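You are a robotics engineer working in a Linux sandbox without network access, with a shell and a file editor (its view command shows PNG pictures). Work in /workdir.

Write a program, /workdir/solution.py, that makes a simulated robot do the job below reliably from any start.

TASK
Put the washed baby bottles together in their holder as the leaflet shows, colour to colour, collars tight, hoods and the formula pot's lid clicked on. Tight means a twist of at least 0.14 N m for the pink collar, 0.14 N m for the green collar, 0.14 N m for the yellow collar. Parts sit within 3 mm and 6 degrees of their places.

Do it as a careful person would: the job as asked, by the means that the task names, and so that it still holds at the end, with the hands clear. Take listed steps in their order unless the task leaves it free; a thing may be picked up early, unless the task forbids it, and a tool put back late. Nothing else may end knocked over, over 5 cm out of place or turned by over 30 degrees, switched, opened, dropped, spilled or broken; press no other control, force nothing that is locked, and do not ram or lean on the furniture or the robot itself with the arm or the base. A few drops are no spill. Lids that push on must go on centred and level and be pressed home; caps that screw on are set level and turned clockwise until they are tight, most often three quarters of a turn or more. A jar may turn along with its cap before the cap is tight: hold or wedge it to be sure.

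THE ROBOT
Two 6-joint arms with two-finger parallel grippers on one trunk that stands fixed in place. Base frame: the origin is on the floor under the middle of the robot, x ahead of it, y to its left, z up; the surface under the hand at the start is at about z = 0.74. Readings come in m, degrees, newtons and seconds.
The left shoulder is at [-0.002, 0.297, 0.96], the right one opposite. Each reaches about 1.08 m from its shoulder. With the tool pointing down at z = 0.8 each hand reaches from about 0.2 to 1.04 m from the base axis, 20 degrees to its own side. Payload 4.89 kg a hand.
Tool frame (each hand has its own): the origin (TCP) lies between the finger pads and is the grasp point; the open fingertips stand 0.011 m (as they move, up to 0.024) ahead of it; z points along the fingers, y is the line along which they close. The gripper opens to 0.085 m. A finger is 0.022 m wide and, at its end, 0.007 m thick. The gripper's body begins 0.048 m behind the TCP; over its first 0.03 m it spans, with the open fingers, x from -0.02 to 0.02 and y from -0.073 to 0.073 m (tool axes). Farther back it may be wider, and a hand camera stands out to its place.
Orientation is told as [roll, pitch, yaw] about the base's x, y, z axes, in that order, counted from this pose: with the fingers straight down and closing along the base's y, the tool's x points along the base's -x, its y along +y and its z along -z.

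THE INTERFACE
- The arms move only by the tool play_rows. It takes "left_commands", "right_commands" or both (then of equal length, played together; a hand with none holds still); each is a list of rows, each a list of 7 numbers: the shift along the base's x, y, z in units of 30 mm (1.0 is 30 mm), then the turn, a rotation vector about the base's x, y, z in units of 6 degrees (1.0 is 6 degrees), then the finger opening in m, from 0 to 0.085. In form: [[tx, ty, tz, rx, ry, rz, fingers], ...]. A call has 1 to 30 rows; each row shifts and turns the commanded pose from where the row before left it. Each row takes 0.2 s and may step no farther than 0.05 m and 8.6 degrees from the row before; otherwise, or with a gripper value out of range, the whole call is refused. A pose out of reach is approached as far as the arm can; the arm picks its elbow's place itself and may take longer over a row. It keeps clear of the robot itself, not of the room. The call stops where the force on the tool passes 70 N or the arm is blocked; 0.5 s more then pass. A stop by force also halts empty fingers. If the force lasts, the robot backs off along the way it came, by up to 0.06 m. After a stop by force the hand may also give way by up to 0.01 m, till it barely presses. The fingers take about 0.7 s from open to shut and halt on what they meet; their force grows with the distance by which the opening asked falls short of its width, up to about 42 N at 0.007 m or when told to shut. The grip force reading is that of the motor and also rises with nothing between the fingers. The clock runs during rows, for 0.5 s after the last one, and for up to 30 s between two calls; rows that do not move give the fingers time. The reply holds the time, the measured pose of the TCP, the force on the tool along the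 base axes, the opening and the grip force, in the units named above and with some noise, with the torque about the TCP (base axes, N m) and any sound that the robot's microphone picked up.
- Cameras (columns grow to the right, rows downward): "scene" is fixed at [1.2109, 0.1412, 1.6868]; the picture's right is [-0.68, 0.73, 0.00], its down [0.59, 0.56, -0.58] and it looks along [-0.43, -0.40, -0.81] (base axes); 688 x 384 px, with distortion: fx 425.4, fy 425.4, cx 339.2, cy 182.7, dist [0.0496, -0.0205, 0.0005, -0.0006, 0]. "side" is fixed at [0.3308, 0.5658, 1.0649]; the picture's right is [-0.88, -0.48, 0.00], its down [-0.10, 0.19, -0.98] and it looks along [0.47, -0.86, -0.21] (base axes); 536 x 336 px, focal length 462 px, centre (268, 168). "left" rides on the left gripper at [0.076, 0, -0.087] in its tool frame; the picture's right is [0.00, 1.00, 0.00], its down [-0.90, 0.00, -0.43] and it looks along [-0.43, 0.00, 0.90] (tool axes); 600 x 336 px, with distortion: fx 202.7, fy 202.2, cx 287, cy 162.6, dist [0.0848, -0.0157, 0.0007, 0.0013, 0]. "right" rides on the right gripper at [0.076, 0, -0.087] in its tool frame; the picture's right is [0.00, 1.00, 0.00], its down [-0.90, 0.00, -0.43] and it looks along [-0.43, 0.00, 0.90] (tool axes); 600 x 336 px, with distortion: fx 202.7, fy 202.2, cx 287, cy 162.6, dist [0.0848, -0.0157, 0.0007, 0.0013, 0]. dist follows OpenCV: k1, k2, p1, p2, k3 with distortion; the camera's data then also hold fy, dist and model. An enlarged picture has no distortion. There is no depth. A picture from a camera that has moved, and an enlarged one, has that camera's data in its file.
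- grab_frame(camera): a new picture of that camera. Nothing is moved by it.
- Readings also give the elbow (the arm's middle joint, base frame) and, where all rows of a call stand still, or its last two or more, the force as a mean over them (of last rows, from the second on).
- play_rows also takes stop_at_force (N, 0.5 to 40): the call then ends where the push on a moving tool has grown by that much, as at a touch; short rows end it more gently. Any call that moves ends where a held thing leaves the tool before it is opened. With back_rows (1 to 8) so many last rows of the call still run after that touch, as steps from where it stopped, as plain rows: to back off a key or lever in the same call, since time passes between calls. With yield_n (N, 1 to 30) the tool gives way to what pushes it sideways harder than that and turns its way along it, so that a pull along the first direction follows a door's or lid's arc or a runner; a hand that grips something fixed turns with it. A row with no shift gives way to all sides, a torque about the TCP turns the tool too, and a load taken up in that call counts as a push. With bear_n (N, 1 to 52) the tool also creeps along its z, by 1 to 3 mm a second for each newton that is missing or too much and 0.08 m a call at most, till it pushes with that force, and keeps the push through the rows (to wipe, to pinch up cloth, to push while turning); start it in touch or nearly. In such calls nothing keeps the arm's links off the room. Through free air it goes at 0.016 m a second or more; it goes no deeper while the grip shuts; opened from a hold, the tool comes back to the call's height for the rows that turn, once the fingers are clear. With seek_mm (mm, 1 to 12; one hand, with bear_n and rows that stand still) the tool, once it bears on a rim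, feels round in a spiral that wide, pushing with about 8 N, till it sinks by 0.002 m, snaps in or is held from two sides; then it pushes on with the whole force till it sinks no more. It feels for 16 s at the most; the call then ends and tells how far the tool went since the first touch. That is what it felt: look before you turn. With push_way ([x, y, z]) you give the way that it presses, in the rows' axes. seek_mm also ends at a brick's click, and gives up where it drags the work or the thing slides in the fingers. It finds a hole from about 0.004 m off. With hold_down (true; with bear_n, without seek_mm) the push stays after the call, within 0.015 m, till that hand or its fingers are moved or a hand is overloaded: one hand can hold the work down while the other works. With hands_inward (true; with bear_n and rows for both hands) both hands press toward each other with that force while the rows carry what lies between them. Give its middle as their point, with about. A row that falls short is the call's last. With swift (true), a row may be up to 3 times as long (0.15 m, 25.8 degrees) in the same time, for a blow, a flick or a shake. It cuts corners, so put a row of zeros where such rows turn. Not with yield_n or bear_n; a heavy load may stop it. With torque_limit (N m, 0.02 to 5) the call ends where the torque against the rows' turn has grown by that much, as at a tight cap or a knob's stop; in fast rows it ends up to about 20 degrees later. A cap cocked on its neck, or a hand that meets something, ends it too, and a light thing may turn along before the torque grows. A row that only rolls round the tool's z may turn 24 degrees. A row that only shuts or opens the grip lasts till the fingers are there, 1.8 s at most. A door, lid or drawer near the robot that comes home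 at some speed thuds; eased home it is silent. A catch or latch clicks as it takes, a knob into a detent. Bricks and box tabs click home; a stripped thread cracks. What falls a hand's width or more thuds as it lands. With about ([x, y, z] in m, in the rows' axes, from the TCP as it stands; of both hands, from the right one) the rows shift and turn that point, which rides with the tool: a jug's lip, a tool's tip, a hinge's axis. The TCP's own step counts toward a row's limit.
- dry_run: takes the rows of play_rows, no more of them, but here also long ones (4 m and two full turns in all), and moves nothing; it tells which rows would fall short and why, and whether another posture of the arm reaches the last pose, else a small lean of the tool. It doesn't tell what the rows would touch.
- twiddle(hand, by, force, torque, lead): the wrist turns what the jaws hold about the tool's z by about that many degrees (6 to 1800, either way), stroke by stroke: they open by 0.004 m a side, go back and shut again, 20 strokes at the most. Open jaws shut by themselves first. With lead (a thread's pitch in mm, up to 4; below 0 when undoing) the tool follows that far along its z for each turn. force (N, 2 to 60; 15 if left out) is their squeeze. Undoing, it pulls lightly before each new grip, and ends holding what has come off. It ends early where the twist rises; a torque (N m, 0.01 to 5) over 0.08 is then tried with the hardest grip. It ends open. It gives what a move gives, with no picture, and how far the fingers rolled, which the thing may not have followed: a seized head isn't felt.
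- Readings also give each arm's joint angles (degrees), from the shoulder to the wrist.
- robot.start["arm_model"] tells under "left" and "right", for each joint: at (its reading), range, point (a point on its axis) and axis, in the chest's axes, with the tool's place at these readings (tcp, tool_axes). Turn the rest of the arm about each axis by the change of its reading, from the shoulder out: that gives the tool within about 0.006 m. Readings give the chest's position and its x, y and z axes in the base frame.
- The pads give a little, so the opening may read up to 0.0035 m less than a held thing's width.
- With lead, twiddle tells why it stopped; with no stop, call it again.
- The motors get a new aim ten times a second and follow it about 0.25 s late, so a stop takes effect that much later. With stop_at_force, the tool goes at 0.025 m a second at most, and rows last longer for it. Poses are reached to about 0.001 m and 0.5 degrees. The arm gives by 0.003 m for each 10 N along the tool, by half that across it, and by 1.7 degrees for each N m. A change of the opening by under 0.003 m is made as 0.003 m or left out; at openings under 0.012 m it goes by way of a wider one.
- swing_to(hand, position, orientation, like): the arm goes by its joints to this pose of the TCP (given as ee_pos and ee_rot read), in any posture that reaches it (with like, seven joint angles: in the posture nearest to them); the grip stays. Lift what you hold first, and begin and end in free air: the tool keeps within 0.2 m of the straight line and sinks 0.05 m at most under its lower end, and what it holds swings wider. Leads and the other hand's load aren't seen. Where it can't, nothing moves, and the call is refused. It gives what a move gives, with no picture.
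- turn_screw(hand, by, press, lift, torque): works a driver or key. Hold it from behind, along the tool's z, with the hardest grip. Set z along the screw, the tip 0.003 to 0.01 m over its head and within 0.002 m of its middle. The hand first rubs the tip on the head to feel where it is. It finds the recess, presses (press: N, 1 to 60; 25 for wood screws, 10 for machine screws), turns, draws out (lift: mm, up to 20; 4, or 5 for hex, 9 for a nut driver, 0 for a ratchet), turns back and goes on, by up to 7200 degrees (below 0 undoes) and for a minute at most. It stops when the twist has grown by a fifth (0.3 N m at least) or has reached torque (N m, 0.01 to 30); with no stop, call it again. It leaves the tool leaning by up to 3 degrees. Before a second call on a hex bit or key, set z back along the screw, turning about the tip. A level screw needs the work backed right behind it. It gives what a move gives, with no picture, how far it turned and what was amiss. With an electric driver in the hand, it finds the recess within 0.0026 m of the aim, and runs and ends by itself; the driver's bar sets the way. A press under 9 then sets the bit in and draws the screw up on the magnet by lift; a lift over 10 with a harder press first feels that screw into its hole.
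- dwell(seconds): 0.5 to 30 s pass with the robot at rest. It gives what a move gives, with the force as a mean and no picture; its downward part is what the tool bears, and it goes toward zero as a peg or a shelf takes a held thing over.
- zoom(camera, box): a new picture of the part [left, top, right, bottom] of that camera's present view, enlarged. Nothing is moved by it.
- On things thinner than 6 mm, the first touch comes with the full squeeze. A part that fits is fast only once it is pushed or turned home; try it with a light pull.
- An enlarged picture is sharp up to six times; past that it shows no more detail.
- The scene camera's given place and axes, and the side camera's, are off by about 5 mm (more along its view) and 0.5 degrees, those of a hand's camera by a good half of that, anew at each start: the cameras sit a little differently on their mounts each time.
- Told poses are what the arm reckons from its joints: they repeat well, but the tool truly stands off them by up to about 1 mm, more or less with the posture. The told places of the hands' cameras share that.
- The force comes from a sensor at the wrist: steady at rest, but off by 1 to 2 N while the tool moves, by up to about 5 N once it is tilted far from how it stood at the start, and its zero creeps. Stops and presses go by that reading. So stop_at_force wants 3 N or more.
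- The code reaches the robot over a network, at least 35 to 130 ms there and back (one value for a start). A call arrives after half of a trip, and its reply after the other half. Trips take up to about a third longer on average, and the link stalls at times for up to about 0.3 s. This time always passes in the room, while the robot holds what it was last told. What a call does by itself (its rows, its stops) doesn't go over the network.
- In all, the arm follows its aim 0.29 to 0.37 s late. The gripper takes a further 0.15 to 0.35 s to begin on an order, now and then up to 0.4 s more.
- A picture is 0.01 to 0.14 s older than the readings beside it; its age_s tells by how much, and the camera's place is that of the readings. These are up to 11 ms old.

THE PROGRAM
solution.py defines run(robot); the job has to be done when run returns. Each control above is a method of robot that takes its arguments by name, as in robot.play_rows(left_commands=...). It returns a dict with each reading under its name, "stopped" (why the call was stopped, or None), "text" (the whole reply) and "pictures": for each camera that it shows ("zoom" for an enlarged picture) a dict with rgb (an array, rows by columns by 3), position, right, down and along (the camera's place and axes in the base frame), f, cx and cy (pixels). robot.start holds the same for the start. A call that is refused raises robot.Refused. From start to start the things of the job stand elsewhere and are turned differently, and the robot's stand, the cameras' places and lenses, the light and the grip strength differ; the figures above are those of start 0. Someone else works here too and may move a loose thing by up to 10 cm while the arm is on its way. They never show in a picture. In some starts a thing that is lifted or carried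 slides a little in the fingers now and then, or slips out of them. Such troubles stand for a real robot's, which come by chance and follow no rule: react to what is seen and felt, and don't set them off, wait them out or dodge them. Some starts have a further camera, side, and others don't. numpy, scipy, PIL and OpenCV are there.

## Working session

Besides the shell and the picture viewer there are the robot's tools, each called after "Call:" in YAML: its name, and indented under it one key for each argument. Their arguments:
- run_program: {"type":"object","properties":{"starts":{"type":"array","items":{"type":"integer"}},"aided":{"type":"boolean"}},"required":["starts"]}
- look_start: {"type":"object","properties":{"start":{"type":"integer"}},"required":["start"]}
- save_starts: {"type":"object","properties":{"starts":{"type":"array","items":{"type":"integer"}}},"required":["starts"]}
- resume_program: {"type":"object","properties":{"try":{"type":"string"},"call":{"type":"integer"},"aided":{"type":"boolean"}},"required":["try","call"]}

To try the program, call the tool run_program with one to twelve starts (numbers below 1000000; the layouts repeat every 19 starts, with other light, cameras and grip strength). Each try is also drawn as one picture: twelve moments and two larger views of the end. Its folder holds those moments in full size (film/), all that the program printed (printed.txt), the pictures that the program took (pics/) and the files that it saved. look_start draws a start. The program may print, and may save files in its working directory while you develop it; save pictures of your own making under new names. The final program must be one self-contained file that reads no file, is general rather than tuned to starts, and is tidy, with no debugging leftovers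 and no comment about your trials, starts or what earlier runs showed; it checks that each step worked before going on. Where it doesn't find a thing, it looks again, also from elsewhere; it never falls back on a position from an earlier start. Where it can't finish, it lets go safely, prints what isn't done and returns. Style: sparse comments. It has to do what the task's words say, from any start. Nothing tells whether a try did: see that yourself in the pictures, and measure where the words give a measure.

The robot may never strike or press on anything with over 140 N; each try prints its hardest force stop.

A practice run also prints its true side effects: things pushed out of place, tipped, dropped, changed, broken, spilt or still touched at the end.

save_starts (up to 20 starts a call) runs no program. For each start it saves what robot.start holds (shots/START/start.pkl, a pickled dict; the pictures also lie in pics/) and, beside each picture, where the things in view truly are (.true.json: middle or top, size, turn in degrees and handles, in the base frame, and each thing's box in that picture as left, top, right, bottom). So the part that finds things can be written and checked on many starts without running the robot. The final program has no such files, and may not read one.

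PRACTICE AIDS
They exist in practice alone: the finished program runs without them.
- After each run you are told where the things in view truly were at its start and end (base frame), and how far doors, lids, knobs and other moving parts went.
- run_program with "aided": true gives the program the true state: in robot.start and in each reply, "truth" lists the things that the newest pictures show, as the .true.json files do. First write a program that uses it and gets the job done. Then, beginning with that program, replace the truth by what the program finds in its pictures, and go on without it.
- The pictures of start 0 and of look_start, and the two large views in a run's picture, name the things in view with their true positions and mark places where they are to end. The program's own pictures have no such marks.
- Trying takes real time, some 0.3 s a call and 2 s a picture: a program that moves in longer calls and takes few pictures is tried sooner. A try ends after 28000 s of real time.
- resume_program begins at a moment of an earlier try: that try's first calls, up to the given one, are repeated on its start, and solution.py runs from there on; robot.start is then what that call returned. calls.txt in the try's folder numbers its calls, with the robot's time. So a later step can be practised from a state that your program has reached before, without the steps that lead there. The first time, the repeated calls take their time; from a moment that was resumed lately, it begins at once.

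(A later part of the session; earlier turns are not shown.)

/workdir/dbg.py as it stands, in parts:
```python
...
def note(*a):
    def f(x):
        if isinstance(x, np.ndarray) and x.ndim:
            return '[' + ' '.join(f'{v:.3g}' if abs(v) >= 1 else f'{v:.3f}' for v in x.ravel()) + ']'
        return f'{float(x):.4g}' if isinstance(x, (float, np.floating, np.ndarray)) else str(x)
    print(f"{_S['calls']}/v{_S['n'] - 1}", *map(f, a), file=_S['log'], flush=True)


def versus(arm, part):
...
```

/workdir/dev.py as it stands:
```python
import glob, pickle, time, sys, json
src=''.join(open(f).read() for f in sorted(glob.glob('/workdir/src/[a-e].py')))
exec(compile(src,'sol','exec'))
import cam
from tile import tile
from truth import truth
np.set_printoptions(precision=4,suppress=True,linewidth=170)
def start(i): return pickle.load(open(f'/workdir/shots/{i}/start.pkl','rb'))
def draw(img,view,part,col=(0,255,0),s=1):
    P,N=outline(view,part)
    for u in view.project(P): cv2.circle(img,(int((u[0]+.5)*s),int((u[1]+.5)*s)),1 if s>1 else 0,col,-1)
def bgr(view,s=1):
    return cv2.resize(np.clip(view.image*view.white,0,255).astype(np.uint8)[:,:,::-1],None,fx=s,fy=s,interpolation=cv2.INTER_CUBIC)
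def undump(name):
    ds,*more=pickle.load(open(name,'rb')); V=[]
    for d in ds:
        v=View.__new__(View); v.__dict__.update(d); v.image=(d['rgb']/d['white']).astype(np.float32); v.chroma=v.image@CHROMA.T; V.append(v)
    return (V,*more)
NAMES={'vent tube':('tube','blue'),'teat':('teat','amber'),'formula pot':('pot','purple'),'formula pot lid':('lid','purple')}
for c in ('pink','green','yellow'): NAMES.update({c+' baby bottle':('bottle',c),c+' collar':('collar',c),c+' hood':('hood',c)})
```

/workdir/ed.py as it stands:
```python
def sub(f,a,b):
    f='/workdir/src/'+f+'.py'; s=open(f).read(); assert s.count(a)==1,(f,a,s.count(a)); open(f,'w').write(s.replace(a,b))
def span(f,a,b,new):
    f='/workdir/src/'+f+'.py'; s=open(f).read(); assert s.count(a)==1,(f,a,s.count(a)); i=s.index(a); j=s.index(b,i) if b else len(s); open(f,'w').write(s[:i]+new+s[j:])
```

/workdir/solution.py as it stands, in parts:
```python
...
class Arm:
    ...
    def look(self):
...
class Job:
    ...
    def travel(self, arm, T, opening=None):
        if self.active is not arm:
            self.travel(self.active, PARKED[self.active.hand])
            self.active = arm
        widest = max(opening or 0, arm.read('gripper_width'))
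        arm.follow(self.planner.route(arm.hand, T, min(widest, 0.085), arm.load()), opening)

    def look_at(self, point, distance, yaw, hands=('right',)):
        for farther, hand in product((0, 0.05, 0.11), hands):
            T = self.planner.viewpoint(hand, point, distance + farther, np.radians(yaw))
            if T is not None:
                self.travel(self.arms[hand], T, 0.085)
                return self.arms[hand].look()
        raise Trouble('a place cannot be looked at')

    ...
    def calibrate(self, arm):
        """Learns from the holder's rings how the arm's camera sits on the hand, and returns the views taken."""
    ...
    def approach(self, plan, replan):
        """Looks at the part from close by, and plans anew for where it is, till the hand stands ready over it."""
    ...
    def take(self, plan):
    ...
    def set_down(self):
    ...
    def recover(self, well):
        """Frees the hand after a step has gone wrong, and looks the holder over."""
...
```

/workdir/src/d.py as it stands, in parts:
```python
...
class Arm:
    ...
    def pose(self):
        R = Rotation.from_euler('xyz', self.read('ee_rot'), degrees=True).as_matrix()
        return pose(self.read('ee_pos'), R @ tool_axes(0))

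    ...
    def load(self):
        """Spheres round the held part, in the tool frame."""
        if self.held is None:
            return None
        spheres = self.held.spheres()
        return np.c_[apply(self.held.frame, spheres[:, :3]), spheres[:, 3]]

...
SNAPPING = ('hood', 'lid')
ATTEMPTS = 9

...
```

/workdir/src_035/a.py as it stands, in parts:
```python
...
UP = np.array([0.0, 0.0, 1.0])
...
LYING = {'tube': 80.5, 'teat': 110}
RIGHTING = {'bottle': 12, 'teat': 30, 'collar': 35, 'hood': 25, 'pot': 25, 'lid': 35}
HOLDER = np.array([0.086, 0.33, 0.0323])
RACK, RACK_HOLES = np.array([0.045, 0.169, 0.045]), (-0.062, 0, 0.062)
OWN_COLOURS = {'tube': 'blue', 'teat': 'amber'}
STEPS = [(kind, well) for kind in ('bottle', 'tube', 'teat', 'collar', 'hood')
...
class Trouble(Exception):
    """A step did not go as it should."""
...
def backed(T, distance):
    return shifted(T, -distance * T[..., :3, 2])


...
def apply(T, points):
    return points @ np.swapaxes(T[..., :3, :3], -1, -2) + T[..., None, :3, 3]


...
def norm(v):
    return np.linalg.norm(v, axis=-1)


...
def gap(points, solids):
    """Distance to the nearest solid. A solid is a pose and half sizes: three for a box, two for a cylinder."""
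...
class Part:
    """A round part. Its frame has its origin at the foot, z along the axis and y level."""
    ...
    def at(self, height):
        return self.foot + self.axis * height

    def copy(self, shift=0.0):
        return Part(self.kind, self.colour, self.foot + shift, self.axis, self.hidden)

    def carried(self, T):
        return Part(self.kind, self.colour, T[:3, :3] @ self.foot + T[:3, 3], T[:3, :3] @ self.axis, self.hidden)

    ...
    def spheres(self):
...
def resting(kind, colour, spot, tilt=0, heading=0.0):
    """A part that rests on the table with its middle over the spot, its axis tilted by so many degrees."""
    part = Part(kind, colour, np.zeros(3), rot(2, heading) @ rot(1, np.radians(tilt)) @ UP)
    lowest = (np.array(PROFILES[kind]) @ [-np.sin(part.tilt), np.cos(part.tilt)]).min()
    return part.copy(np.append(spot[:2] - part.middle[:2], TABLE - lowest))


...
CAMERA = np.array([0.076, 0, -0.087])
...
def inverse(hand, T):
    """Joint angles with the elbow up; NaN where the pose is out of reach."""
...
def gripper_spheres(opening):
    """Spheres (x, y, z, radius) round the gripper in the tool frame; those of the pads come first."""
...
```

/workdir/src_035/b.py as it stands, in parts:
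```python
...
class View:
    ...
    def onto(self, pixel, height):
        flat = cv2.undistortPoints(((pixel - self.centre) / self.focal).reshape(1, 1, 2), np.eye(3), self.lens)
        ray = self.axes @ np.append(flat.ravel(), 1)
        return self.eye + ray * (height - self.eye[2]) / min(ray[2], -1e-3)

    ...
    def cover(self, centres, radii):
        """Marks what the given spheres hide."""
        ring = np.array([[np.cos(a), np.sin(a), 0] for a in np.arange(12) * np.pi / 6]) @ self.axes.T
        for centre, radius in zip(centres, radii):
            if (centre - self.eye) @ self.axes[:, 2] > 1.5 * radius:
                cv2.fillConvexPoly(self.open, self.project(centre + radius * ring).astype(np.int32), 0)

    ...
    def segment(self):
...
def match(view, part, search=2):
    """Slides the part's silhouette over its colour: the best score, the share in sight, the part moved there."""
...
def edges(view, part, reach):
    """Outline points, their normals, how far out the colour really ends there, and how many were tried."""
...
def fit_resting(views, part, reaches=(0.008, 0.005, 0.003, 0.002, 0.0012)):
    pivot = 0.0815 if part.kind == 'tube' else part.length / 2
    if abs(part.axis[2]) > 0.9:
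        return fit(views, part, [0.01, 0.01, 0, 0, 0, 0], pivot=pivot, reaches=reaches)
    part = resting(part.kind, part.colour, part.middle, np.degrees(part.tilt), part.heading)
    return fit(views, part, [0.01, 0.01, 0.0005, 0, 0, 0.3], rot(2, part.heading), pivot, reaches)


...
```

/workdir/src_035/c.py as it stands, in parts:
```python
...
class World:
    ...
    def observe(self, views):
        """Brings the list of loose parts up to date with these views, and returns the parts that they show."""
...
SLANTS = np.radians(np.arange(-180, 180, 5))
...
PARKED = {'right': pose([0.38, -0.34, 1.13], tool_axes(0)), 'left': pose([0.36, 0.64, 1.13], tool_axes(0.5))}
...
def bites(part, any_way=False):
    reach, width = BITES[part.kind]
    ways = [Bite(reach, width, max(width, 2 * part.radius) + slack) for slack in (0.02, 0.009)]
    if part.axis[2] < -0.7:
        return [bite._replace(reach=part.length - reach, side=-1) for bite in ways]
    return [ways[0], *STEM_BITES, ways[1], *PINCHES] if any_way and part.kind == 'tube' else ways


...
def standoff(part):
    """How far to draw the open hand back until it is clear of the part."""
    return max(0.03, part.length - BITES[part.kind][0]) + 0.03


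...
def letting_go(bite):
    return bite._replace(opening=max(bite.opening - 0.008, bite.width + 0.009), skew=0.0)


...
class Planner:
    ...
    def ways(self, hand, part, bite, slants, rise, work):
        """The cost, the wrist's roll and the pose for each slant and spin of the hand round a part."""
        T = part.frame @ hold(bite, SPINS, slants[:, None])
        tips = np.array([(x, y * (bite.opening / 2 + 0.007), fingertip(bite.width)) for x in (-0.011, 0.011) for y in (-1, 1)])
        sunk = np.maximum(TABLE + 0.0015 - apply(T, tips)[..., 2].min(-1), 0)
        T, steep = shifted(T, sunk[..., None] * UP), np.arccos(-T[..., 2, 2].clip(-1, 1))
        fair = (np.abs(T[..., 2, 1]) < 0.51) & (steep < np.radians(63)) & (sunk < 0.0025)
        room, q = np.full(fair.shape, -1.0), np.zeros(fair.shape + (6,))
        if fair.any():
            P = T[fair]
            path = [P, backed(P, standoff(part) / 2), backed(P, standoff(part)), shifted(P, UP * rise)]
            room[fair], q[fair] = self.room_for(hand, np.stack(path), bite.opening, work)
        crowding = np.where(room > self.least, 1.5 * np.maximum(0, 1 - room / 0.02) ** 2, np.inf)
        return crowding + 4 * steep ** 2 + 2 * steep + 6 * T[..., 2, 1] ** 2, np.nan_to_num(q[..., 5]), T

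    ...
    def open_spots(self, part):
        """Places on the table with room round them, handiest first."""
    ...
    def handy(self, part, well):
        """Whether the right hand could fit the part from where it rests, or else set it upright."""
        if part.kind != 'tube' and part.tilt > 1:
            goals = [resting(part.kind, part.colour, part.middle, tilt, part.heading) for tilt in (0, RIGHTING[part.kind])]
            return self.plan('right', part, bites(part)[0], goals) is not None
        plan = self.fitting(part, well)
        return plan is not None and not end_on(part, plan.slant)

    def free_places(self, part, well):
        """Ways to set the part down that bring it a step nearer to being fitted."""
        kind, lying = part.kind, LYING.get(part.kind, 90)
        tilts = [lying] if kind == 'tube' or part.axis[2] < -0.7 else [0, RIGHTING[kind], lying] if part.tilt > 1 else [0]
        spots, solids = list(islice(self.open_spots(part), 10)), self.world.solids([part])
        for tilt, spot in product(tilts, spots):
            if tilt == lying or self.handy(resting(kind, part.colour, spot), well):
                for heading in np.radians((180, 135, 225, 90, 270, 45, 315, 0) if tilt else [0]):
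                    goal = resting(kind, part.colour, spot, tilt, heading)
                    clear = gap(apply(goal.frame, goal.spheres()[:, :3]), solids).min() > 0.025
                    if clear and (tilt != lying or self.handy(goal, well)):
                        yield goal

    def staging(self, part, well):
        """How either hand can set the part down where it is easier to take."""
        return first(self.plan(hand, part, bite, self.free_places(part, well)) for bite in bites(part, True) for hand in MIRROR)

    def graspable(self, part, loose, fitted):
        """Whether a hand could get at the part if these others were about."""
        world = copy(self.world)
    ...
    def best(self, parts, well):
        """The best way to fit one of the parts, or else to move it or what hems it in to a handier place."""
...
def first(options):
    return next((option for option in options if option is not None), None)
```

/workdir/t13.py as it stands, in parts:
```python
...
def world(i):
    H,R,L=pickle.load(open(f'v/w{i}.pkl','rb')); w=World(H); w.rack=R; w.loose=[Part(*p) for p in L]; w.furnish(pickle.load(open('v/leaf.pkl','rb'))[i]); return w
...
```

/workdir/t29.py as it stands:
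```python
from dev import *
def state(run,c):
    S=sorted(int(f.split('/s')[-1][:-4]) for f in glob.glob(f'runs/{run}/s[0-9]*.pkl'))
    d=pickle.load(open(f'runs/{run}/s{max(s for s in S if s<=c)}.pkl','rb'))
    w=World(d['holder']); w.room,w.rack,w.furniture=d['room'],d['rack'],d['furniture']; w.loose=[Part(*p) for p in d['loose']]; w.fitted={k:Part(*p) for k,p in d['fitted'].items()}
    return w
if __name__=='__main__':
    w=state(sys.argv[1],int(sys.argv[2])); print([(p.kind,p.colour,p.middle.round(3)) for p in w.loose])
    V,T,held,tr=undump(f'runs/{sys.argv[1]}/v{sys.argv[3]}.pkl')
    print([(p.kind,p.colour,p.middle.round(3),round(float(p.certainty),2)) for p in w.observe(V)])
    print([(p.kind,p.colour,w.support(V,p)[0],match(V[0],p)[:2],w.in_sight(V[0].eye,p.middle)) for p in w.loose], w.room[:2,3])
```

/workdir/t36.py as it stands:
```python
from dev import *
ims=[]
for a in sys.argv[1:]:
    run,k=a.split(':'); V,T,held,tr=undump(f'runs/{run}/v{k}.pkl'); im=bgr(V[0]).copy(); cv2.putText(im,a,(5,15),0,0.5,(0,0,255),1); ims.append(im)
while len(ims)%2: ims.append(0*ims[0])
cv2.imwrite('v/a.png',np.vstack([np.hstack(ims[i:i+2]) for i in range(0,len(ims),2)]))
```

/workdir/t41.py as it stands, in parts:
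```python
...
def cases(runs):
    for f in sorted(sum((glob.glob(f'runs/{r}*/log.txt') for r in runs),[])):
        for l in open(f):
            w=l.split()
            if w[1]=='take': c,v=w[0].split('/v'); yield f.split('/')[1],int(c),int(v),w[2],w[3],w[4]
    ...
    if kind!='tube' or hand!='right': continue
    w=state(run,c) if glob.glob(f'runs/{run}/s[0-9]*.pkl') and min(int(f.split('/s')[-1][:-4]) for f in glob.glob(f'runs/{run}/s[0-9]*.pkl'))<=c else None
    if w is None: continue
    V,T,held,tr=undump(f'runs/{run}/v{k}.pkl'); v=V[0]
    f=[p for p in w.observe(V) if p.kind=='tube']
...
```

```bash
cd /workdir; for s in 104 111; do ls runs/035_start$s/pics | grep png | tr '\n' ' ' | tail -c 900; echo; grep -n "left the tool\|thud" runs/035_start$s/calls.txt | cut -c1-200; done; sed -n 500,503p runs/035_start104/calls.txt | cut -c1-300; cat tile.py
```

```text
png 297_right.png 299_right.png 309_right.png 398_right.png 400_right.png 407_right.png 469_right.png 471_right.png 481_right.png 550_right.png 552_right.png 561_right.png 577_right.png 589_right.png 591_right.png 593_right.png 595_right.png 597_right.png 606_right.png 614_right.png 620_right.png 622_right.png 624_right.png 633_right.png 643_right.png 650_right.png 652_right.png 654_right.png 656_right.png 665_right.png 675_right.png 681_right.png 683_right.png 685_right.png 695_right.png 703_right.png 709_right.png 711_right.png 713_right.png 722_right.png 732_right.png 739_right.png 741_right.png 743_right.png 750_right.png 760_right.png 766_right.png 768_right.png 770_right.png 777_right.png 786_right.png 792_right.png 794_right.png 796_right.png 805_right.png 815_right.png 821_right.png 823_right.png 826_right.png 835_right.png 849_right.png 858_right.png 866_right.png 876_right.png 
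png 280_right.png 290_right.png 302_right.png 304_right.png 307_right.png 309_right.png 318_right.png 331_right.png 333_right.png 342_right.png 514_right.png 516_right.png 525_right.png 582_right.png 585_right.png 596_right.png 655_right.png 657_right.png 669_right.png 671_right.png 673_right.png 683_right.png 693_right.png 699_right.png 701_right.png 703_right.png 715_right.png 717_right.png 720_right.png 729_right.png 739_right.png 745_right.png 747_right.png 749_right.png 753_right.png 755_right.png 757_right.png 767_right.png 777_right.png 783_right.png 785_right.png 787_right.png 796_right.png 806_right.png 812_right.png 815_right.png 817_right.png 826_right.png 836_right.png 842_right.png 844_right.png 846_right.png 855_right.png 866_right.png 872_right.png 874_right.png 876_right.png 885_right.png 905_right.png 914_right.png 927_right.png 936_right.png 946_right.png 956_right.png 
500 946.6 s play_rows
501 950.1 s play_rows
502 951.2 s play_rows
503 952.3 s play_rows
import sys, cv2, numpy as np
def tile(ims, cols, scale=1.0, labels=None):
    ims=[cv2.resize(i,None,fx=scale,fy=scale,interpolation=cv2.INTER_CUBIC if scale>1 else cv2.INTER_AREA) for i in ims]
    h=max(i.shape[0] for i in ims); w=max(i.shape[1] for i in ims)
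    rows=(len(ims)+cols-1)//cols
    o=np.zeros((rows*h,cols*w,3),np.uint8)
    for k,i in enumerate(ims):
        y,x=(k//cols)*h,(k%cols)*w
        o[y:y+i.shape[0],x:x+i.shape[1]]=i
        if labels: cv2.putText(o,str(labels[k]),(x+3,y+14),0,0.45,(255,255,0),1)
    return o
if __name__=='__main__':
    out=sys.argv[1]; cols=int(sys.argv[2]); sc=float(sys.argv[3])
    fs=sys.argv[4:]
    cv2.imwrite(out,tile([cv2.imread(f) for f in fs],cols,sc,['/'.join(f.split('/')[-3:]).replace('/pics','') for f in fs]))
```

```bash
cd /workdir; python tile.py v/a.png 2 1 runs/035_start104/pics/{577,597,606,624}_right.png runs/035_start111/pics/{657,673,683,703}_right.png
```

```text
(no output)
```

View /workdir/v/a.png

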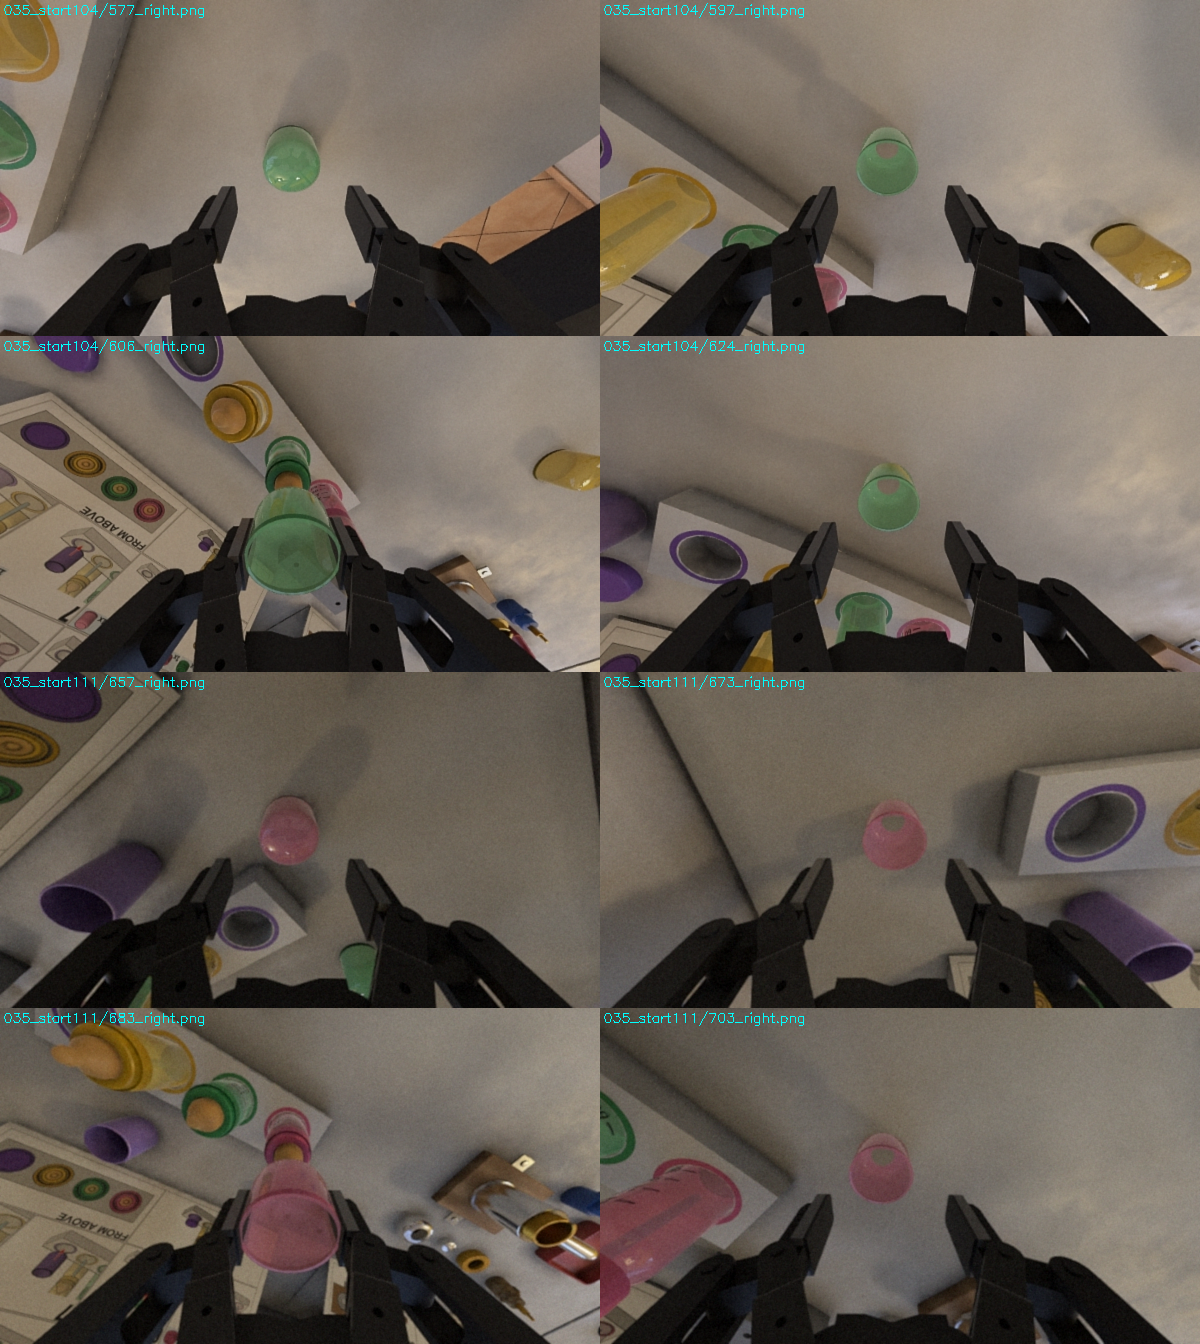

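```bash
cd /workdir; cat runs/035_start104/pics/597_right.json | head -c 700; echo; cat > t57.py <<'E'
from t41 import *
from PIL import Image
def pic(run,n,white=None):
    d=json.load(open(f'runs/{run}/pics/{n:03d}_right.json')); d['rgb']=np.array(Image.open(f'runs/{run}/pics/{n:03d}_right.png').convert('RGB'))
    v=View(d,white=white); T=v.told.copy()
    R=np.array([[0,1,0],[-0.9,0,-0.43],[-0.43,0,0.9]]).T; R=R/norm(R.T); Rt=T[:3,:3]@R.T; P=pose(T[:3,3]-Rt@CAMERA,Rt)
    s=gripper_spheres(0.068)[:-6]; v.cover(apply(P,s[:,:3]),s[:,3]+0.001); return v,P
def both(v,p):
    o=[]
    for tilt in (0,180):
        q,s=fit_resting([v],resting(p.kind,p.colour,p.middle,tilt)); off=edges(v,q,0.003)[2]
        o+=[s,1000*np.mean(np.minimum(np.abs(off-np.median(off)),0.0015))]
    return np.round(o,2)
if __name__=='__main__':
  for run,col,ns in (('035_start104','green',(577,597,624,656,685,713,743,770,796)),('035_start111','pink',(657,673,703,720,757,787,817,846))):
    f=sorted(glob.glob(f'runs/{run}/pics/*_right.png'))[1]; w=pic(run,int(f.split('/')[-1][:3]))[0].white
    for n in ns:
        v,P=pic(run,n,w); v.segment(); p=resting('hood',col,v.onto(np.array([287.,160]),0.763)); p=match(v,p,20)[2]; print(run,n,match(v,p)[:2],both(v,p))
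  from collections import defaultdict
  D=defaultdict(list)
  for run,c,k,hand,kind,col in cases(['033','031']):
    if kind not in('hood','collar','lid','pot'): continue
    S=[int(f.split('/s')[-1][:-4]) for f in glob.glob(f'runs/{run}/s[0-9]*.pkl')]
    if min(S)>c: continue
    w=state(run,c); V,T,held,tr=undump(f'runs/{run}/v{k}.pkl')
    for p in w.observe(V):
        if (p.kind,p.colour)==(kind,col) and p.tilt<0.1: b=both(V[0],p); D[kind].append([b[0]-b[2],b[3]-b[1],b[1]])
  for k,d in D.items(): print(k,len(d),np.percentile(d,[0,5,25,50,100],axis=0).T.round(2).tolist())
E
python t57.py
```

```text
{"position": [0.4458, -0.1554, 0.9238], "right": [-0.7564, 0.6541, 0.0027], "down": [0.5928, 0.6837, 0.4255], "along": [0.2765, 0.3234, -0.9049], "f": 202.7, "cx": 287.0, "cy": 162.6, "fy": 202.2, "dist": [0.0848, -0.0157, 0.0007, 0.0013, 0], "model": "radial", "age_s": 0.097}
035_start104 577 (np.float32(0.827957), 1.0) [0.88 0.22 0.42 0.73]
035_start104 597 (np.float32(0.803313), 1.0) [0.62 0.5  0.93 0.24]
035_start104 624 (np.float32(0.7578309), 1.0) [0.54 0.65 0.7  0.23]
035_start104 656 (np.float32(0.7870121), 1.0) [0.54 0.69 0.75 0.29]
035_start104 685 (np.float32(0.7702919), 1.0) [0.5  0.54 0.74 0.19]
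035_start104 713 (np.float32(0.80273116), 1.0) [0.52 0.7  0.74 0.24]
035_start104 743 (np.float32(0.7846422), 1.0) [0.53 0.67 0.7  0.21]
035_start104 770 (np.float32(0.7866914), 1.0) [0.5  0.57 0.7  0.24]
035_start104 796 (np.float32(0.7989322), 1.0) [0.51 0.64 0.74 0.21]
035_start111 657 (np.float32(0.8864485), 1.0) [0.77 0.34 0.72 0.41]
035_start111 673 (np.float32(0.79713976), 1.0) [0.36 1.03 0.67 0.39]
035_start111 703 (np.float32(0.766129), 1.0) [0.35 0.95 0.77 0.39]
035_start111 720 (np.float32(0.7900516), 1.0) [0.32 1.01 0.72 0.32]
035_start111 757 (np.float32(0.7513086), 1.0) [0.37 0.96 0.8  0.28]
035_start111 787 (np.float32(0.77018076), 1.0) [0.36 0.99 0.85 0.28]
035_start111 817 (np.float32(0.7542808), 1.0) [0.34 1.   0.82 0.27]
035_start111 846 (np.float32(0.75300527), 1.0) [0.42 0.96 0.73 0.32]
collar 69 [[-0.19, -0.05, 0.1, 0.14, 0.35], [-0.03, 0.0, 0.09, 0.13, 0.46], [0.2, 0.23, 0.27, 0.35, 0.6]]
hood 61 [[0.03, 0.05, 0.09, 0.14, 0.57], [0.02, 0.03, 0.08, 0.11, 0.48], [0.07, 0.14, 0.2, 0.27, 0.5]]
pot 30 [[-0.04, -0.03, -0.01, 0.0, 0.07], [-0.04, -0.04, -0.01, 0.02, 0.05], [0.07, 0.07, 0.14, 0.17, 0.27]]
lid 28 [[-0.19, -0.16, -0.05, -0.02, 0.03], [-0.06, -0.06, -0.03, -0.01, 0.04], [0.1, 0.12, 0.19, 0.3, 0.59]]
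```

```bash
cd /workdir; cat > e9.py <<'E'
from ed import *
sub('a',"""'pot': 25, 'lid': 35}
""","""'pot': 25, 'lid': 35}
# The flat parts do not lie still on their side. Turned over, they are let go at these angles, just over the table.
TIPPING = {'collar': 48, 'lid': 55}
""")
sub('a',"""    def carried(self, T):""","""    def flipped(self):
        return Part(self.kind, self.colour, self.at(self.length), -self.axis)

    def carried(self, T):""")
sub('c',"(steep < np.radians(63))","(steep < np.radians(63 if bite.side > 0 else 72))")
span('c',"        kind, lying = part.kind, LYING.get(part.kind, 90)","    def staging(",'''        kind, lying = part.kind, LYING.get(part.kind, 90)
        if part.axis[2] < -0.7 and kind in TIPPING:
            stances = [(TIPPING[kind], drop) for drop in (0.012, 0.022, 0.032)]
        elif part.axis[2] < -0.7 or kind == 'tube':
            stances = [(lying, 0)]
        else:
            stances = [(0, 0), (RIGHTING[kind], 0), (lying, 0)] if part.tilt > 1 else [(0, 0)]
        spots, solids = list(islice(self.open_spots(part), 10)), self.world.solids([part])
        for (tilt, drop), spot in product(stances, spots):
            if tilt == lying or self.handy(resting(kind, part.colour, spot), well):
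                for heading in np.radians((180, 135, 225, 90, 270, 45, 315, 0) if tilt else [0]):
                    goal = resting(kind, part.colour, spot, tilt, heading).copy(UP * drop)
                    clear = gap(apply(goal.frame, goal.spheres()[:, :3]), solids).min() > 0.025
                    if clear and (tilt != lying or self.handy(goal, well)):
                        yield goal

''')
sub('d',"ATTEMPTS = 9","ATTEMPTS = 12")
E
python e9.py; cat t43.py; cat > t58.py <<'E'
from t29 import *
J=lambda h: inverse(h,PARKED[h])
for run,c in (('033_start7',399),('033_start0',300),('033_start25',300),('033_start23',300)):
    for kind in ('collar','lid','hood','pot'):
        w=state(run,c); P=Planner(w,J); p=[q for q in w.loose if q.kind==kind][0]; f=p.flipped(); w.loose[w.loose.index(p)]=f
        well=p.colour; t0=time.time()
        try:
            pl=P.best([f],well); print(run,kind,f.middle.round(2),pl.hand,pl.part.kind,'steep',np.degrees(np.arccos(-pl.grasp[2,2])).round(),np.degrees(np.arccos(-pl.place[2,2])).round(),'cam up',pl.grasp[2,0].round(1),pl.place[2,0].round(1),'goal',pl.goal.middle.round(3),np.degrees(pl.goal.tilt).round(),'%.1fs'%(time.time()-t0))
        except Trouble as e: print(run,kind,e,'%.1fs'%(time.time()-t0))
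E
python t58.py
```

```text
"""fallen parts at random places: can they be planned?"""
from t13 import *
rng=np.random.default_rng(int(sys.argv[1]))
for kind in sys.argv[2:]:
    out=[]; t=time.time()
    for n in range(16):
        i=rng.integers(19); w=world(i); Q={h:inverse(h,PARKED[h]) for h in MIRROR}; pl=Planner(w,lambda h:Q[h])
        inv=kind.endswith('!'); kd=kind.rstrip('!'); well='purple' if kd in('pot','lid') else 'green'
        for k,wl in STEPS:
            g=w.seat(k,wl); w.loose.remove([p for p in w.loose if (p.kind,p.colour)==(k,g.colour)][0])
            if (k,wl)==(kd,well): break
            w.fitted[k,wl]=g
        while True:
            spot=apply(w.room,np.array([[rng.uniform(-0.28,0.13),rng.uniform(-0.3,0.25),0]]))[0]
            p=resting(kd,g.colour,spot,180 if inv else LYING.get(kd,90),rng.uniform(0,6.28))
            if gap(apply(p.frame,p.spheres()[:,:3]),w.solids()).min()>0.012: break
        w.loose.append(p); s=''
        for _ in range(5):
            try: P=pl.best([p],well)
            except Trouble: s+='X'+str((spot-w.room[:3,3])[:2].round(2))+'g'*pl.graspable(p,[],w.fitted); break
            if P.fits: s+='.'; break
            w.loose.remove(P.part); g=settled(P.goal); w.loose.append(g); s+=P.hand[0]+('%d'%round(np.degrees(P.goal.tilt)) if P.part is p else 'n')
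            if P.part is p: p=g
        out.append(s)
    print(kind,'%.0fs'%(time.time()-t),' '.join(out),flush=True)
033_start7 collar there is no way to take the part 9.3s
033_start7 lid there is no way to take the part 7.8s
033_start7 hood [ 1.01 -0.21  0.76] right hood steep 35.0 55.0 cam up -0.6 0.8 goal [ 0.66  -0.08   0.764] 90.0 0.2s
033_start7 pot [ 0.67 -0.3   0.77] right pot steep 50.0 40.0 cam up -0.8 0.6 goal [ 0.66  -0.08   0.765] 90.0 0.2s
033_start0 collar there is no way to take the part 21.1s
033_start0 lid there is no way to take the part 8.4s
033_start0 hood [ 0.58 -0.42  0.76] right hood steep 45.0 45.0 cam up -0.7 0.7 goal [ 0.48  -0.16   0.764] 90.0 0.2s
033_start0 pot [ 0.73 -0.57  0.77] right pot steep 50.0 40.0 cam up -0.8 0.6 goal [ 0.48  -0.16   0.765] 90.0 0.2s
033_start25 collar there is no way to take the part 20.0s
033_start25 lid [ 0.74 -0.47  0.75] right lid steep 65.0 61.0 cam up 0.9 -0.9 goal [ 0.52  -0.02   0.788] 55.0 6.5s
033_start25 hood [ 0.56 -0.19  0.76] right hood steep 50.0 41.0 cam up -0.8 0.6 goal [ 0.52  -0.16   0.764] 90.0 0.3s
033_start25 pot [ 0.66 -0.57  0.77] right pot steep 60.0 30.0 cam up 0.9 -0.5 goal [ 0.52  -0.02   0.765] 90.0 0.2s
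033_start23 collar there is no way to take the part 19.7s
033_start23 lid there is no way to take the part 9.8s
033_start23 hood [ 0.5  -0.22  0.76] right hood steep 60.0 30.0 cam up 0.9 -0.5 goal [ 0.46  -0.16   0.764] 90.0 0.3s
033_start23 pot [ 0.8  -0.45  0.77] right pot steep 55.0 36.0 cam up -0.8 0.6 goal [ 0.46  -0.1    0.765] 90.0 0.3s
```

```bash
cd /workdir; cat > t59.py <<'E'
from t29 import *
J=lambda h: inverse(h,PARKED[h])
for run,c in (('033_start7',399),('033_start0',300),('033_start25',300),('033_start23',300)):
    for kind in ('collar','lid'):
        w=state(run,c); P=Planner(w,J); p=[q for q in w.loose if q.kind==kind][0]; w.loose=[q for q in w.loose if q.kind in('hood','pot')]
        spots=list(islice(P.open_spots(p),6))
        def best(part,bite):
            o=[]
            cost,_,T=P.ways('right',part,bite,SLANTS,0.03,[part]); ok=np.isfinite(cost); st=np.degrees(np.arccos(-T[...,2,2]))*np.sign(T[...,2,0]); lev=np.abs(T[...,2,1])<0.1
            return (int(round(st[ok&lev].min())),int(round(st[ok&lev].max()))) if (ok&lev).any() else None
        f=p.flipped(); b=bites(f)[1]
        print(run,kind,'grasp',best(f,b),[best(resting(kind,p.colour,s,180),b) for s in spots[:4]])
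        for drop in (0.012,0.03): print('   place',drop,[[best(resting(kind,p.colour,s,TIPPING[kind],h).copy(UP*drop),letting_go(b)) for h in (0,np.pi)] for s in spots[:3]])
E
python t59.py
```

```text
033_start7 collar grasp (-45, 65) [(-45, 65), (-45, 65), (-45, 65), (-45, 65)]
   place 0.012 [[(-52, 57), (-53, 58)], [(-52, 58), (-53, 58)], [(-32, 38), (-33, 37)]]
   place 0.03 [[(-62, 62), (-63, 63)], [(-57, 58), (-63, 63)], [(-42, 38), (-43, 37)]]
033_start7 lid grasp (-45, 50) [(-45, 60), (-45, 60), (-45, 60), (-45, 60)]
   place 0.012 [[(-55, 55), (-55, 60)], [(-55, 55), (-55, 60)], [(-35, 40), (-35, 40)]]
   place 0.03 [[(-60, 60), (-60, 65)], [(-60, 60), (-60, 60)], [(-40, 40), (-45, 40)]]
033_start0 collar grasp (-45, 65) [(-45, 65), (-45, 65), (-45, 65), (-45, 65)]
   place 0.012 [[(-52, 52), (-53, 53)], [(-47, 58), (-48, 57)], [(-52, 68), (-53, 67)]]
   place 0.03 [[(-57, 57), (-58, 58)], [(-52, 58), (-53, 57)], [(-52, 68), (-53, 67)]]
033_start0 lid grasp (-40, 40) [(-45, 60), (-45, 60), (-45, 60), (-45, 60)]
   place 0.012 [[(-55, 55), (-55, 55)], [(-45, 55), (-50, 55)], [(-50, 65), (-50, 65)]]
   place 0.03 [[(-55, 55), (-60, 60)], [(-50, 60), (-50, 55)], [(-55, 70), (-55, 70)]]
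033_start25 collar grasp (-45, 55) [(-45, 65), (-45, 65), (-45, 65), (-45, 65)]
   place 0.012 [[(-52, 52), (-53, 53)], [(-37, 48), (-38, 47)], [(-27, 43), (-28, 42)]]
   place 0.03 [[(-52, 52), (-53, 53)], [(-37, 53), (-38, 52)], [(-27, 48), (-28, 42)]]
033_start25 lid grasp (-45, 60) [(-45, 60), (-45, 60), (-45, 60), (-45, 60)]
   place 0.012 [[(-50, 50), (-50, 50)], [(-35, 50), (-40, 45)], [(-25, 45), (-30, 40)]]
   place 0.03 [[(-55, 55), (-55, 55)], [(-35, 50), (-40, 50)], [(-30, 45), (-30, 45)]]
033_start23 collar grasp (-45, 50) [(-45, 65), (-45, 65), (-45, 65), (-45, 65)]
   place 0.012 [[(-47, 47), (-48, 48)], [(-47, 47), (-48, 48)], [(-47, 48), (-48, 48)]]
   place 0.03 [[(-47, 47), (-48, 48)], [(-52, 52), (-53, 53)], [(-42, 53), (-43, 52)]]
033_start23 lid grasp (-40, 55) [(-45, 60), (-45, 60), (-45, 60), (-45, 60)]
   place 0.012 [[(-45, 45), (-45, 45)], [(-45, 45), (-45, 45)], [(-40, 50), (-45, 45)]]
   place 0.03 [[(-50, 50), (-50, 50)], [(-50, 50), (-50, 50)], [(-40, 50), (-50, 50)]]
```

```bash
cd /workdir; cp src_035/a.py src_035/c.py src/; cat > e9.py <<'E'
from ed import *
sub('a',"""    def carried(self, T):""","""    def flipped(self):
        return Part(self.kind, self.colour, self.at(self.length), -self.axis)

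    def carried(self, T):""")
E
python e9.py; cat > x2.py <<'E'
def _work(self):
    w=self.world
    for kind,well in (('collar','green'),('lid','purple'),('hood','pink'),('pot','purple'),('collar','yellow')):
        get=lambda: first(p for p in w.loose if (p.kind,p.colour)==(kind,well))
        try:
            p=get(); w.loose[w.loose.index(p)]=p.flipped()
            for _ in range(3):
                if get().axis[2]>0.9: break
                plan=self.planner.staging(get(),well)
                if plan is None: raise Trouble('no plan')
                if get().axis[2]<-0.9:
                    arm=self.arms[plan.hand]
                    if not arm.calibrated: self.calibrate(arm)
                    self.travel(arm,backed(plan.grasp,standoff(plan.part)),plan.bite.opening)
                    p=get(); q=fit_resting([arm.look()],p.flipped())[0].flipped(); w.loose[w.loose.index(p)]=q
                    plan=self.planner.staging(q,well); self.travel(self.arms[plan.hand],backed(plan.grasp,standoff(q)),plan.bite.opening)
                else:
                    plan=self.approach(plan,lambda part: self.planner.staging(part,well))
                self.take(plan); self.set_down()
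            p=get()
            for d,yaw in ((0.17,0),(0.17,70),(0.2,-70)):
                self.look_at(p.middle,d,yaw); note('flipped look',kind,well,p.middle,versus(None,p))
        except Trouble as e:
            note('TROUBLE',kind,e); self.recover(well)
Job.work=_work
E
ls runs/033_start0/s*.pkl | tr '\n' ' '; python mk.py runs/033_start0 $(ls runs/033_start0/s*.pkl | sed 's/.*\/s//; s/.pkl//' | sort -n | sed -n 10p) x2.py; grep "^_CALL" solution.py
```

```text
runs/033_start0/s118.pkl runs/033_start0/s143.pkl runs/033_start0/s158.pkl runs/033_start0/s184.pkl runs/033_start0/s21.pkl runs/033_start0/s213.pkl runs/033_start0/s236.pkl runs/033_start0/s271.pkl runs/033_start0/s343.pkl runs/033_start0/s40.pkl runs/033_start0/s411.pkl runs/033_start0/s486.pkl runs/033_start0/s509.pkl runs/033_start0/s531.pkl runs/033_start0/s552.pkl runs/033_start0/s57.pkl runs/033_start0/s571.pkl runs/033_start0/s586.pkl runs/033_start0/s72.pkl runs/033_start0/s91.pkl _CALL=213
```

Call:
resume_program:
  try: "runs/033_start0"
  call: 213
  aided: true

```text
start 0: the program ran to its end; ended at 751 s after 166 calls; force stops 0; side effects: none; picture: runs/036_start0/film.png
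truly, at the start (base frame, m): pink baby bottle middle [0.821, -0.471, 0.795], turned 53.0 degrees; vent tube middle [0.738, 0.057, 0.751], turned -42.0 degrees; teat middle [0.703, -0.391, 0.759], turned 116.0 degrees; green baby bottle middle [0.824, -0.006, 0.795], turned 106.0 degrees; vent tube middle [0.909, -0.208, 0.751], turned -29.0 degrees; teat middle [0.639, -0.422, 0.759], turned 172.0 degrees; yellow baby bottle middle [0.995, 0.02, 0.795], turned 24.0 degrees; vent tube middle [0.705, -0.231, 0.751], turned -100.0 degrees; teat middle [0.608, -0.511, 0.759], turned -98.0 degrees; formula pot middle [0.732, -0.569, 0.771], turned 77.0 degrees; pink collar middle [0.595, -0.114, 0.75], turned -67.0 degrees; pink hood middle [0.574, -0.425, 0.763], turned -14.0 degrees; green collar middle [0.833, -0.574, 0.75], turned -80.0 degrees; green hood middle [0.583, -0.216, 0.763], turned 56.0 degrees; yellow collar middle [0.902, -0.399, 0.75], turned 63.0 degrees; yellow hood middle [0.681, -0.125, 0.763], turned -5.0 degrees
truly, at the end (base frame, m): pink baby bottle middle [0.807, -0.134, 0.801], turned 81.0 degrees; vent tube middle [0.807, -0.134, 0.822], turned 8.0 degrees; teat middle [0.703, -0.391, 0.759], turned 116.0 degrees; green baby bottle middle [0.807, -0.215, 0.801], turned 128.0 degrees; vent tube middle [0.807, -0.296, 0.822], turned -130.0 degrees; teat middle [0.639, -0.422, 0.759], turned 172.0 degrees; yellow baby bottle middle [0.807, -0.295, 0.801], turned 4.0 degrees; vent tube middle [0.807, -0.215, 0.822], turned -162.0 degrees; teat middle [0.807, -0.134, 0.878], turned -53.0 degrees; formula pot middle [0.658, 0.001, 0.771], turned 27.0 degrees; pink collar middle [0.595, -0.114, 0.75], turned -67.0 degrees; pink hood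 middle [0.479, -0.279, 0.763], turned 149.0 degrees; green collar middle [0.48, -0.16, 0.75], turned 5.0 degrees; green hood middle [0.583, -0.216, 0.763], turned 56.0 degrees; yellow collar middle [0.621, -0.316, 0.764], turned 135.0 degrees; yellow hood middle [0.681, -0.125, 0.763], turned -5.0 degrees
Not done: teat in the green well, teat in the yellow well, collar in the pink well, collar in the green well, collar in the yellow well, hood in the pink well, hood in the green well, hood in the yellow well, pot in the purple well, lid in the purple well.
```

```bash
cd /workdir; cut -c1-190 runs/036_start0/log.txt; python t36.py $(grep "flipped look" runs/036_start0/log.txt | awk 'NR%3==1{split($1,a,"/v"); print "036_start0:" a[2]}') 036_start0:2
```

```text
217/v0 take right collar green [0.834 -0.572 0.750] 0 err [0.6, 1.6, 0.0] tilt 180/0 open 0.068 slant -135 False 
222/v0   width 0.0464 41.1
226/v1   in hand 0.641 0.9493 [1.39 -0.009 1.11] prior err [0.0, -0.4, 1.3] tilt 90/90 fit err [1.4, -0.4, 2.5] tilt 90/90
228/v1   set down [0.480 -0.160 0.763] 0.002892
235/v3 take right collar green [0.480 -0.156 0.763] 0.8112 err [0.9, 1.3, -0.5] tilt 90/90 open 0.068 slant 45 False 
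240/v3   width 0.0473 41.5
243/v4   in hand 0.5595 0.9676 [0.401 -0.079 -0.692] prior err [0.3, -0.3, 0.8] tilt 1/1 fit err [0.7, -0.4, 0.1] tilt 0/1
245/v4   set down [0.480 -0.160 0.750] 5.982e-05
249/v5 flipped look collar green [0.480 -0.160 0.750] err [0.0, 0.0, 0.0] tilt 0/0
251/v6 flipped look collar green [0.480 -0.160 0.750] err [0.0, 0.0, 0.0] tilt 0/0
253/v7 flipped look collar green [0.480 -0.160 0.750] err [0.0, 0.0, 0.0] tilt 0/0
256/v8 take right lid purple [1.08 -0.581 0.746] 0 T? open 0.074 slant -145 False 
261/v8   width 0.0552 41.7
265/v9   in hand 0.8488 0.9459 [2.3 0.071 1.19] prior T? fit T?
267/v9   set down [0.500 -0.040 0.767] 0.00138
271/v10 TROUBLE lid the part is not where it was
277/v12   track 0.9937 [0.523 -0.325]
277/v12   confirm teat 0.7465 [0.880 0.260] err [1.8, 0.9, 0.0] tilt 0/0
277/v12   confirm tube 1 [0.251 -0.214] err [0.8, 0.3, 0.5] tilt 0/0
277/v12   hole [0.437 0.259] err [1.2, 0.6, 0.5] tilt 0/0
277/v12   confirm tube 0.4725 [0.311 1.01] err [0.9, 2.0, 0.5] tilt 0/0
277/v12   hole [0.372 -0.962] err [1.3, 1.0, 0.5] tilt 0/0
280/v13 take right hood pink [0.575 -0.425 0.763] 0 err [0.8, 0.3, -0.0] tilt 180/0 open 0.068 slant -135 False 
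285/v13   width 0.0473 41.8
288/v14   in hand 0.6477 0.9842 [1.24 0.016 5.02] prior err [-0.3, -0.1, 0.6] tilt 90/89 fit err [1.0, -0.0, 5.6] tilt 90/89
290/v14   set down [0.480 -0.280 0.763] 0.005381
297/v16 take right hood pink [0.472 -0.275 0.765] 0.9054 err [-7.3, 0.6, 0.8] tilt 90/90 open 0.068 slant -55 False 
302/v16   width 0.0473 41.7
305/v17   in hand 0.6937 0.9509 [1.01 -0.391 -2.36] prior err [-0.1, -0.1, 8.5] tilt 0/180 fit err [0.9, -0.5, 6.1] tilt 0/180
307/v17   set down [0.480 -0.280 0.763] 0.006135
311/v18 flipped look hood pink [0.480 -0.280 0.763] err [1.0, -1.0, 0.0] tilt 0/180
313/v19 flipped look hood pink [0.480 -0.280 0.763] err [1.0, -1.0, 0.0] tilt 0/180
315/v20 flipped look hood pink [0.480 -0.280 0.763] err [1.0, -1.0, 0.0] tilt 0/180
318/v21 take right pot purple [0.735 -0.569 0.771] 0 err [2.7, -0.5, -0.0] tilt 180/0 open 0.07 slant -125 False 
322/v21   width 0.0491 41.4
326/v22   in hand 0.5887 0.9292 [1.36 0.259 -0.732] prior err [0.4, 0.6, -2.2] tilt 90/89 fit err [1.8, 0.9, -2.9] tilt 90/89
328/v22   set down [0.660 0.000 0.765] -0.002134
334/v23 take right pot purple [0.661 -0.003 0.764] 0.8241 err [2.1, 1.0, -1.0] tilt 90/90 open 0.07 slant 45 False 
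339/v23   width 0.0496 41.8
342/v24   in hand 0.782 0.9648 [2.8 -0.804 1.53] prior err [-1.1, 0.7, -1.3] tilt 0/179 fit err [1.7, -0.1, 0.2] tilt 0/179
344/v24   set down [0.660 0.000 0.771] 0.0007348
349/v25 flipped look pot purple [0.660 0.000 0.771] err [2.0, -1.0, 0.0] tilt 0/180
351/v26 flipped look pot purple [0.660 0.000 0.771] err [2.0, -1.0, 0.0] tilt 0/180
353/v27 flipped look pot purple [0.660 0.000 0.771] err [2.0, -1.0, 0.0] tilt 0/180
356/v28 take right collar yellow [0.903 -0.398 0.750] 0 err [1.3, 0.9, -0.0] tilt 180/0 open 0.068 slant 135 False 
361/v28   width 0.0468 41.8
364/v29   in hand 0.9516 0.4982 [-1.96 -1.88 1.58] prior err [-0.1, -0.5, -1.0] tilt 90/90 fit err [-2.1, -2.4, 0.6] tilt 90/90
366/v29   set down [0.620 -0.320 0.763] 0.001546
372/v31 TROUBLE collar the part is not where it was
378/v33   track 0.9872 [-0.066 0.002]
378/v33   confirm teat 0.785 [0.090 0.061] err [1.9, 0.9, 0.0] tilt 0/0
378/v33   confirm tube 1 [-0.385 -0.253] err [0.8, 0.4, 0.5] tilt 0/0
378/v33   hole [0.444 0.305] err [1.2, 0.7, 0.5] tilt 0/0
378/v33   confirm tube 0.6 [-0.066 1.42] err [1.1, 2.4, 0.5] tilt 0/0
378/v33   hole [0.088 -1.38] err [1.2, 1.1, 0.5] tilt 0/0
```

View /workdir/v/a.png

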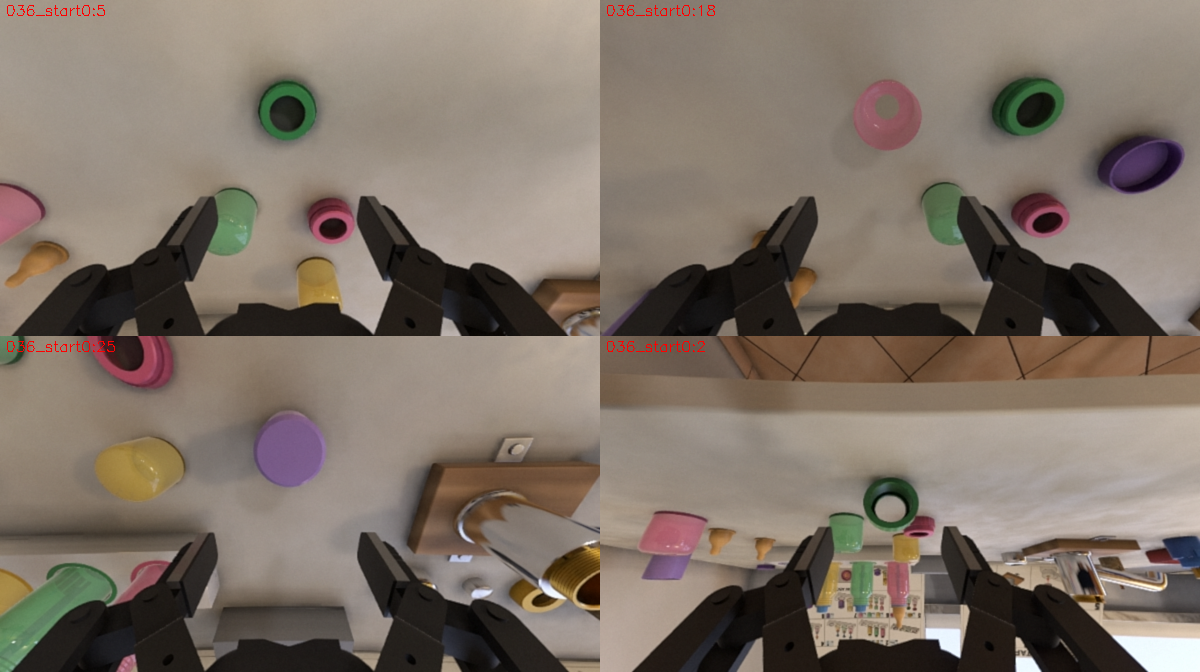

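```bash
cd /workdir; python t36.py 036_start0:{9,10,29,30,31,3}
```

```text
(no output)
```

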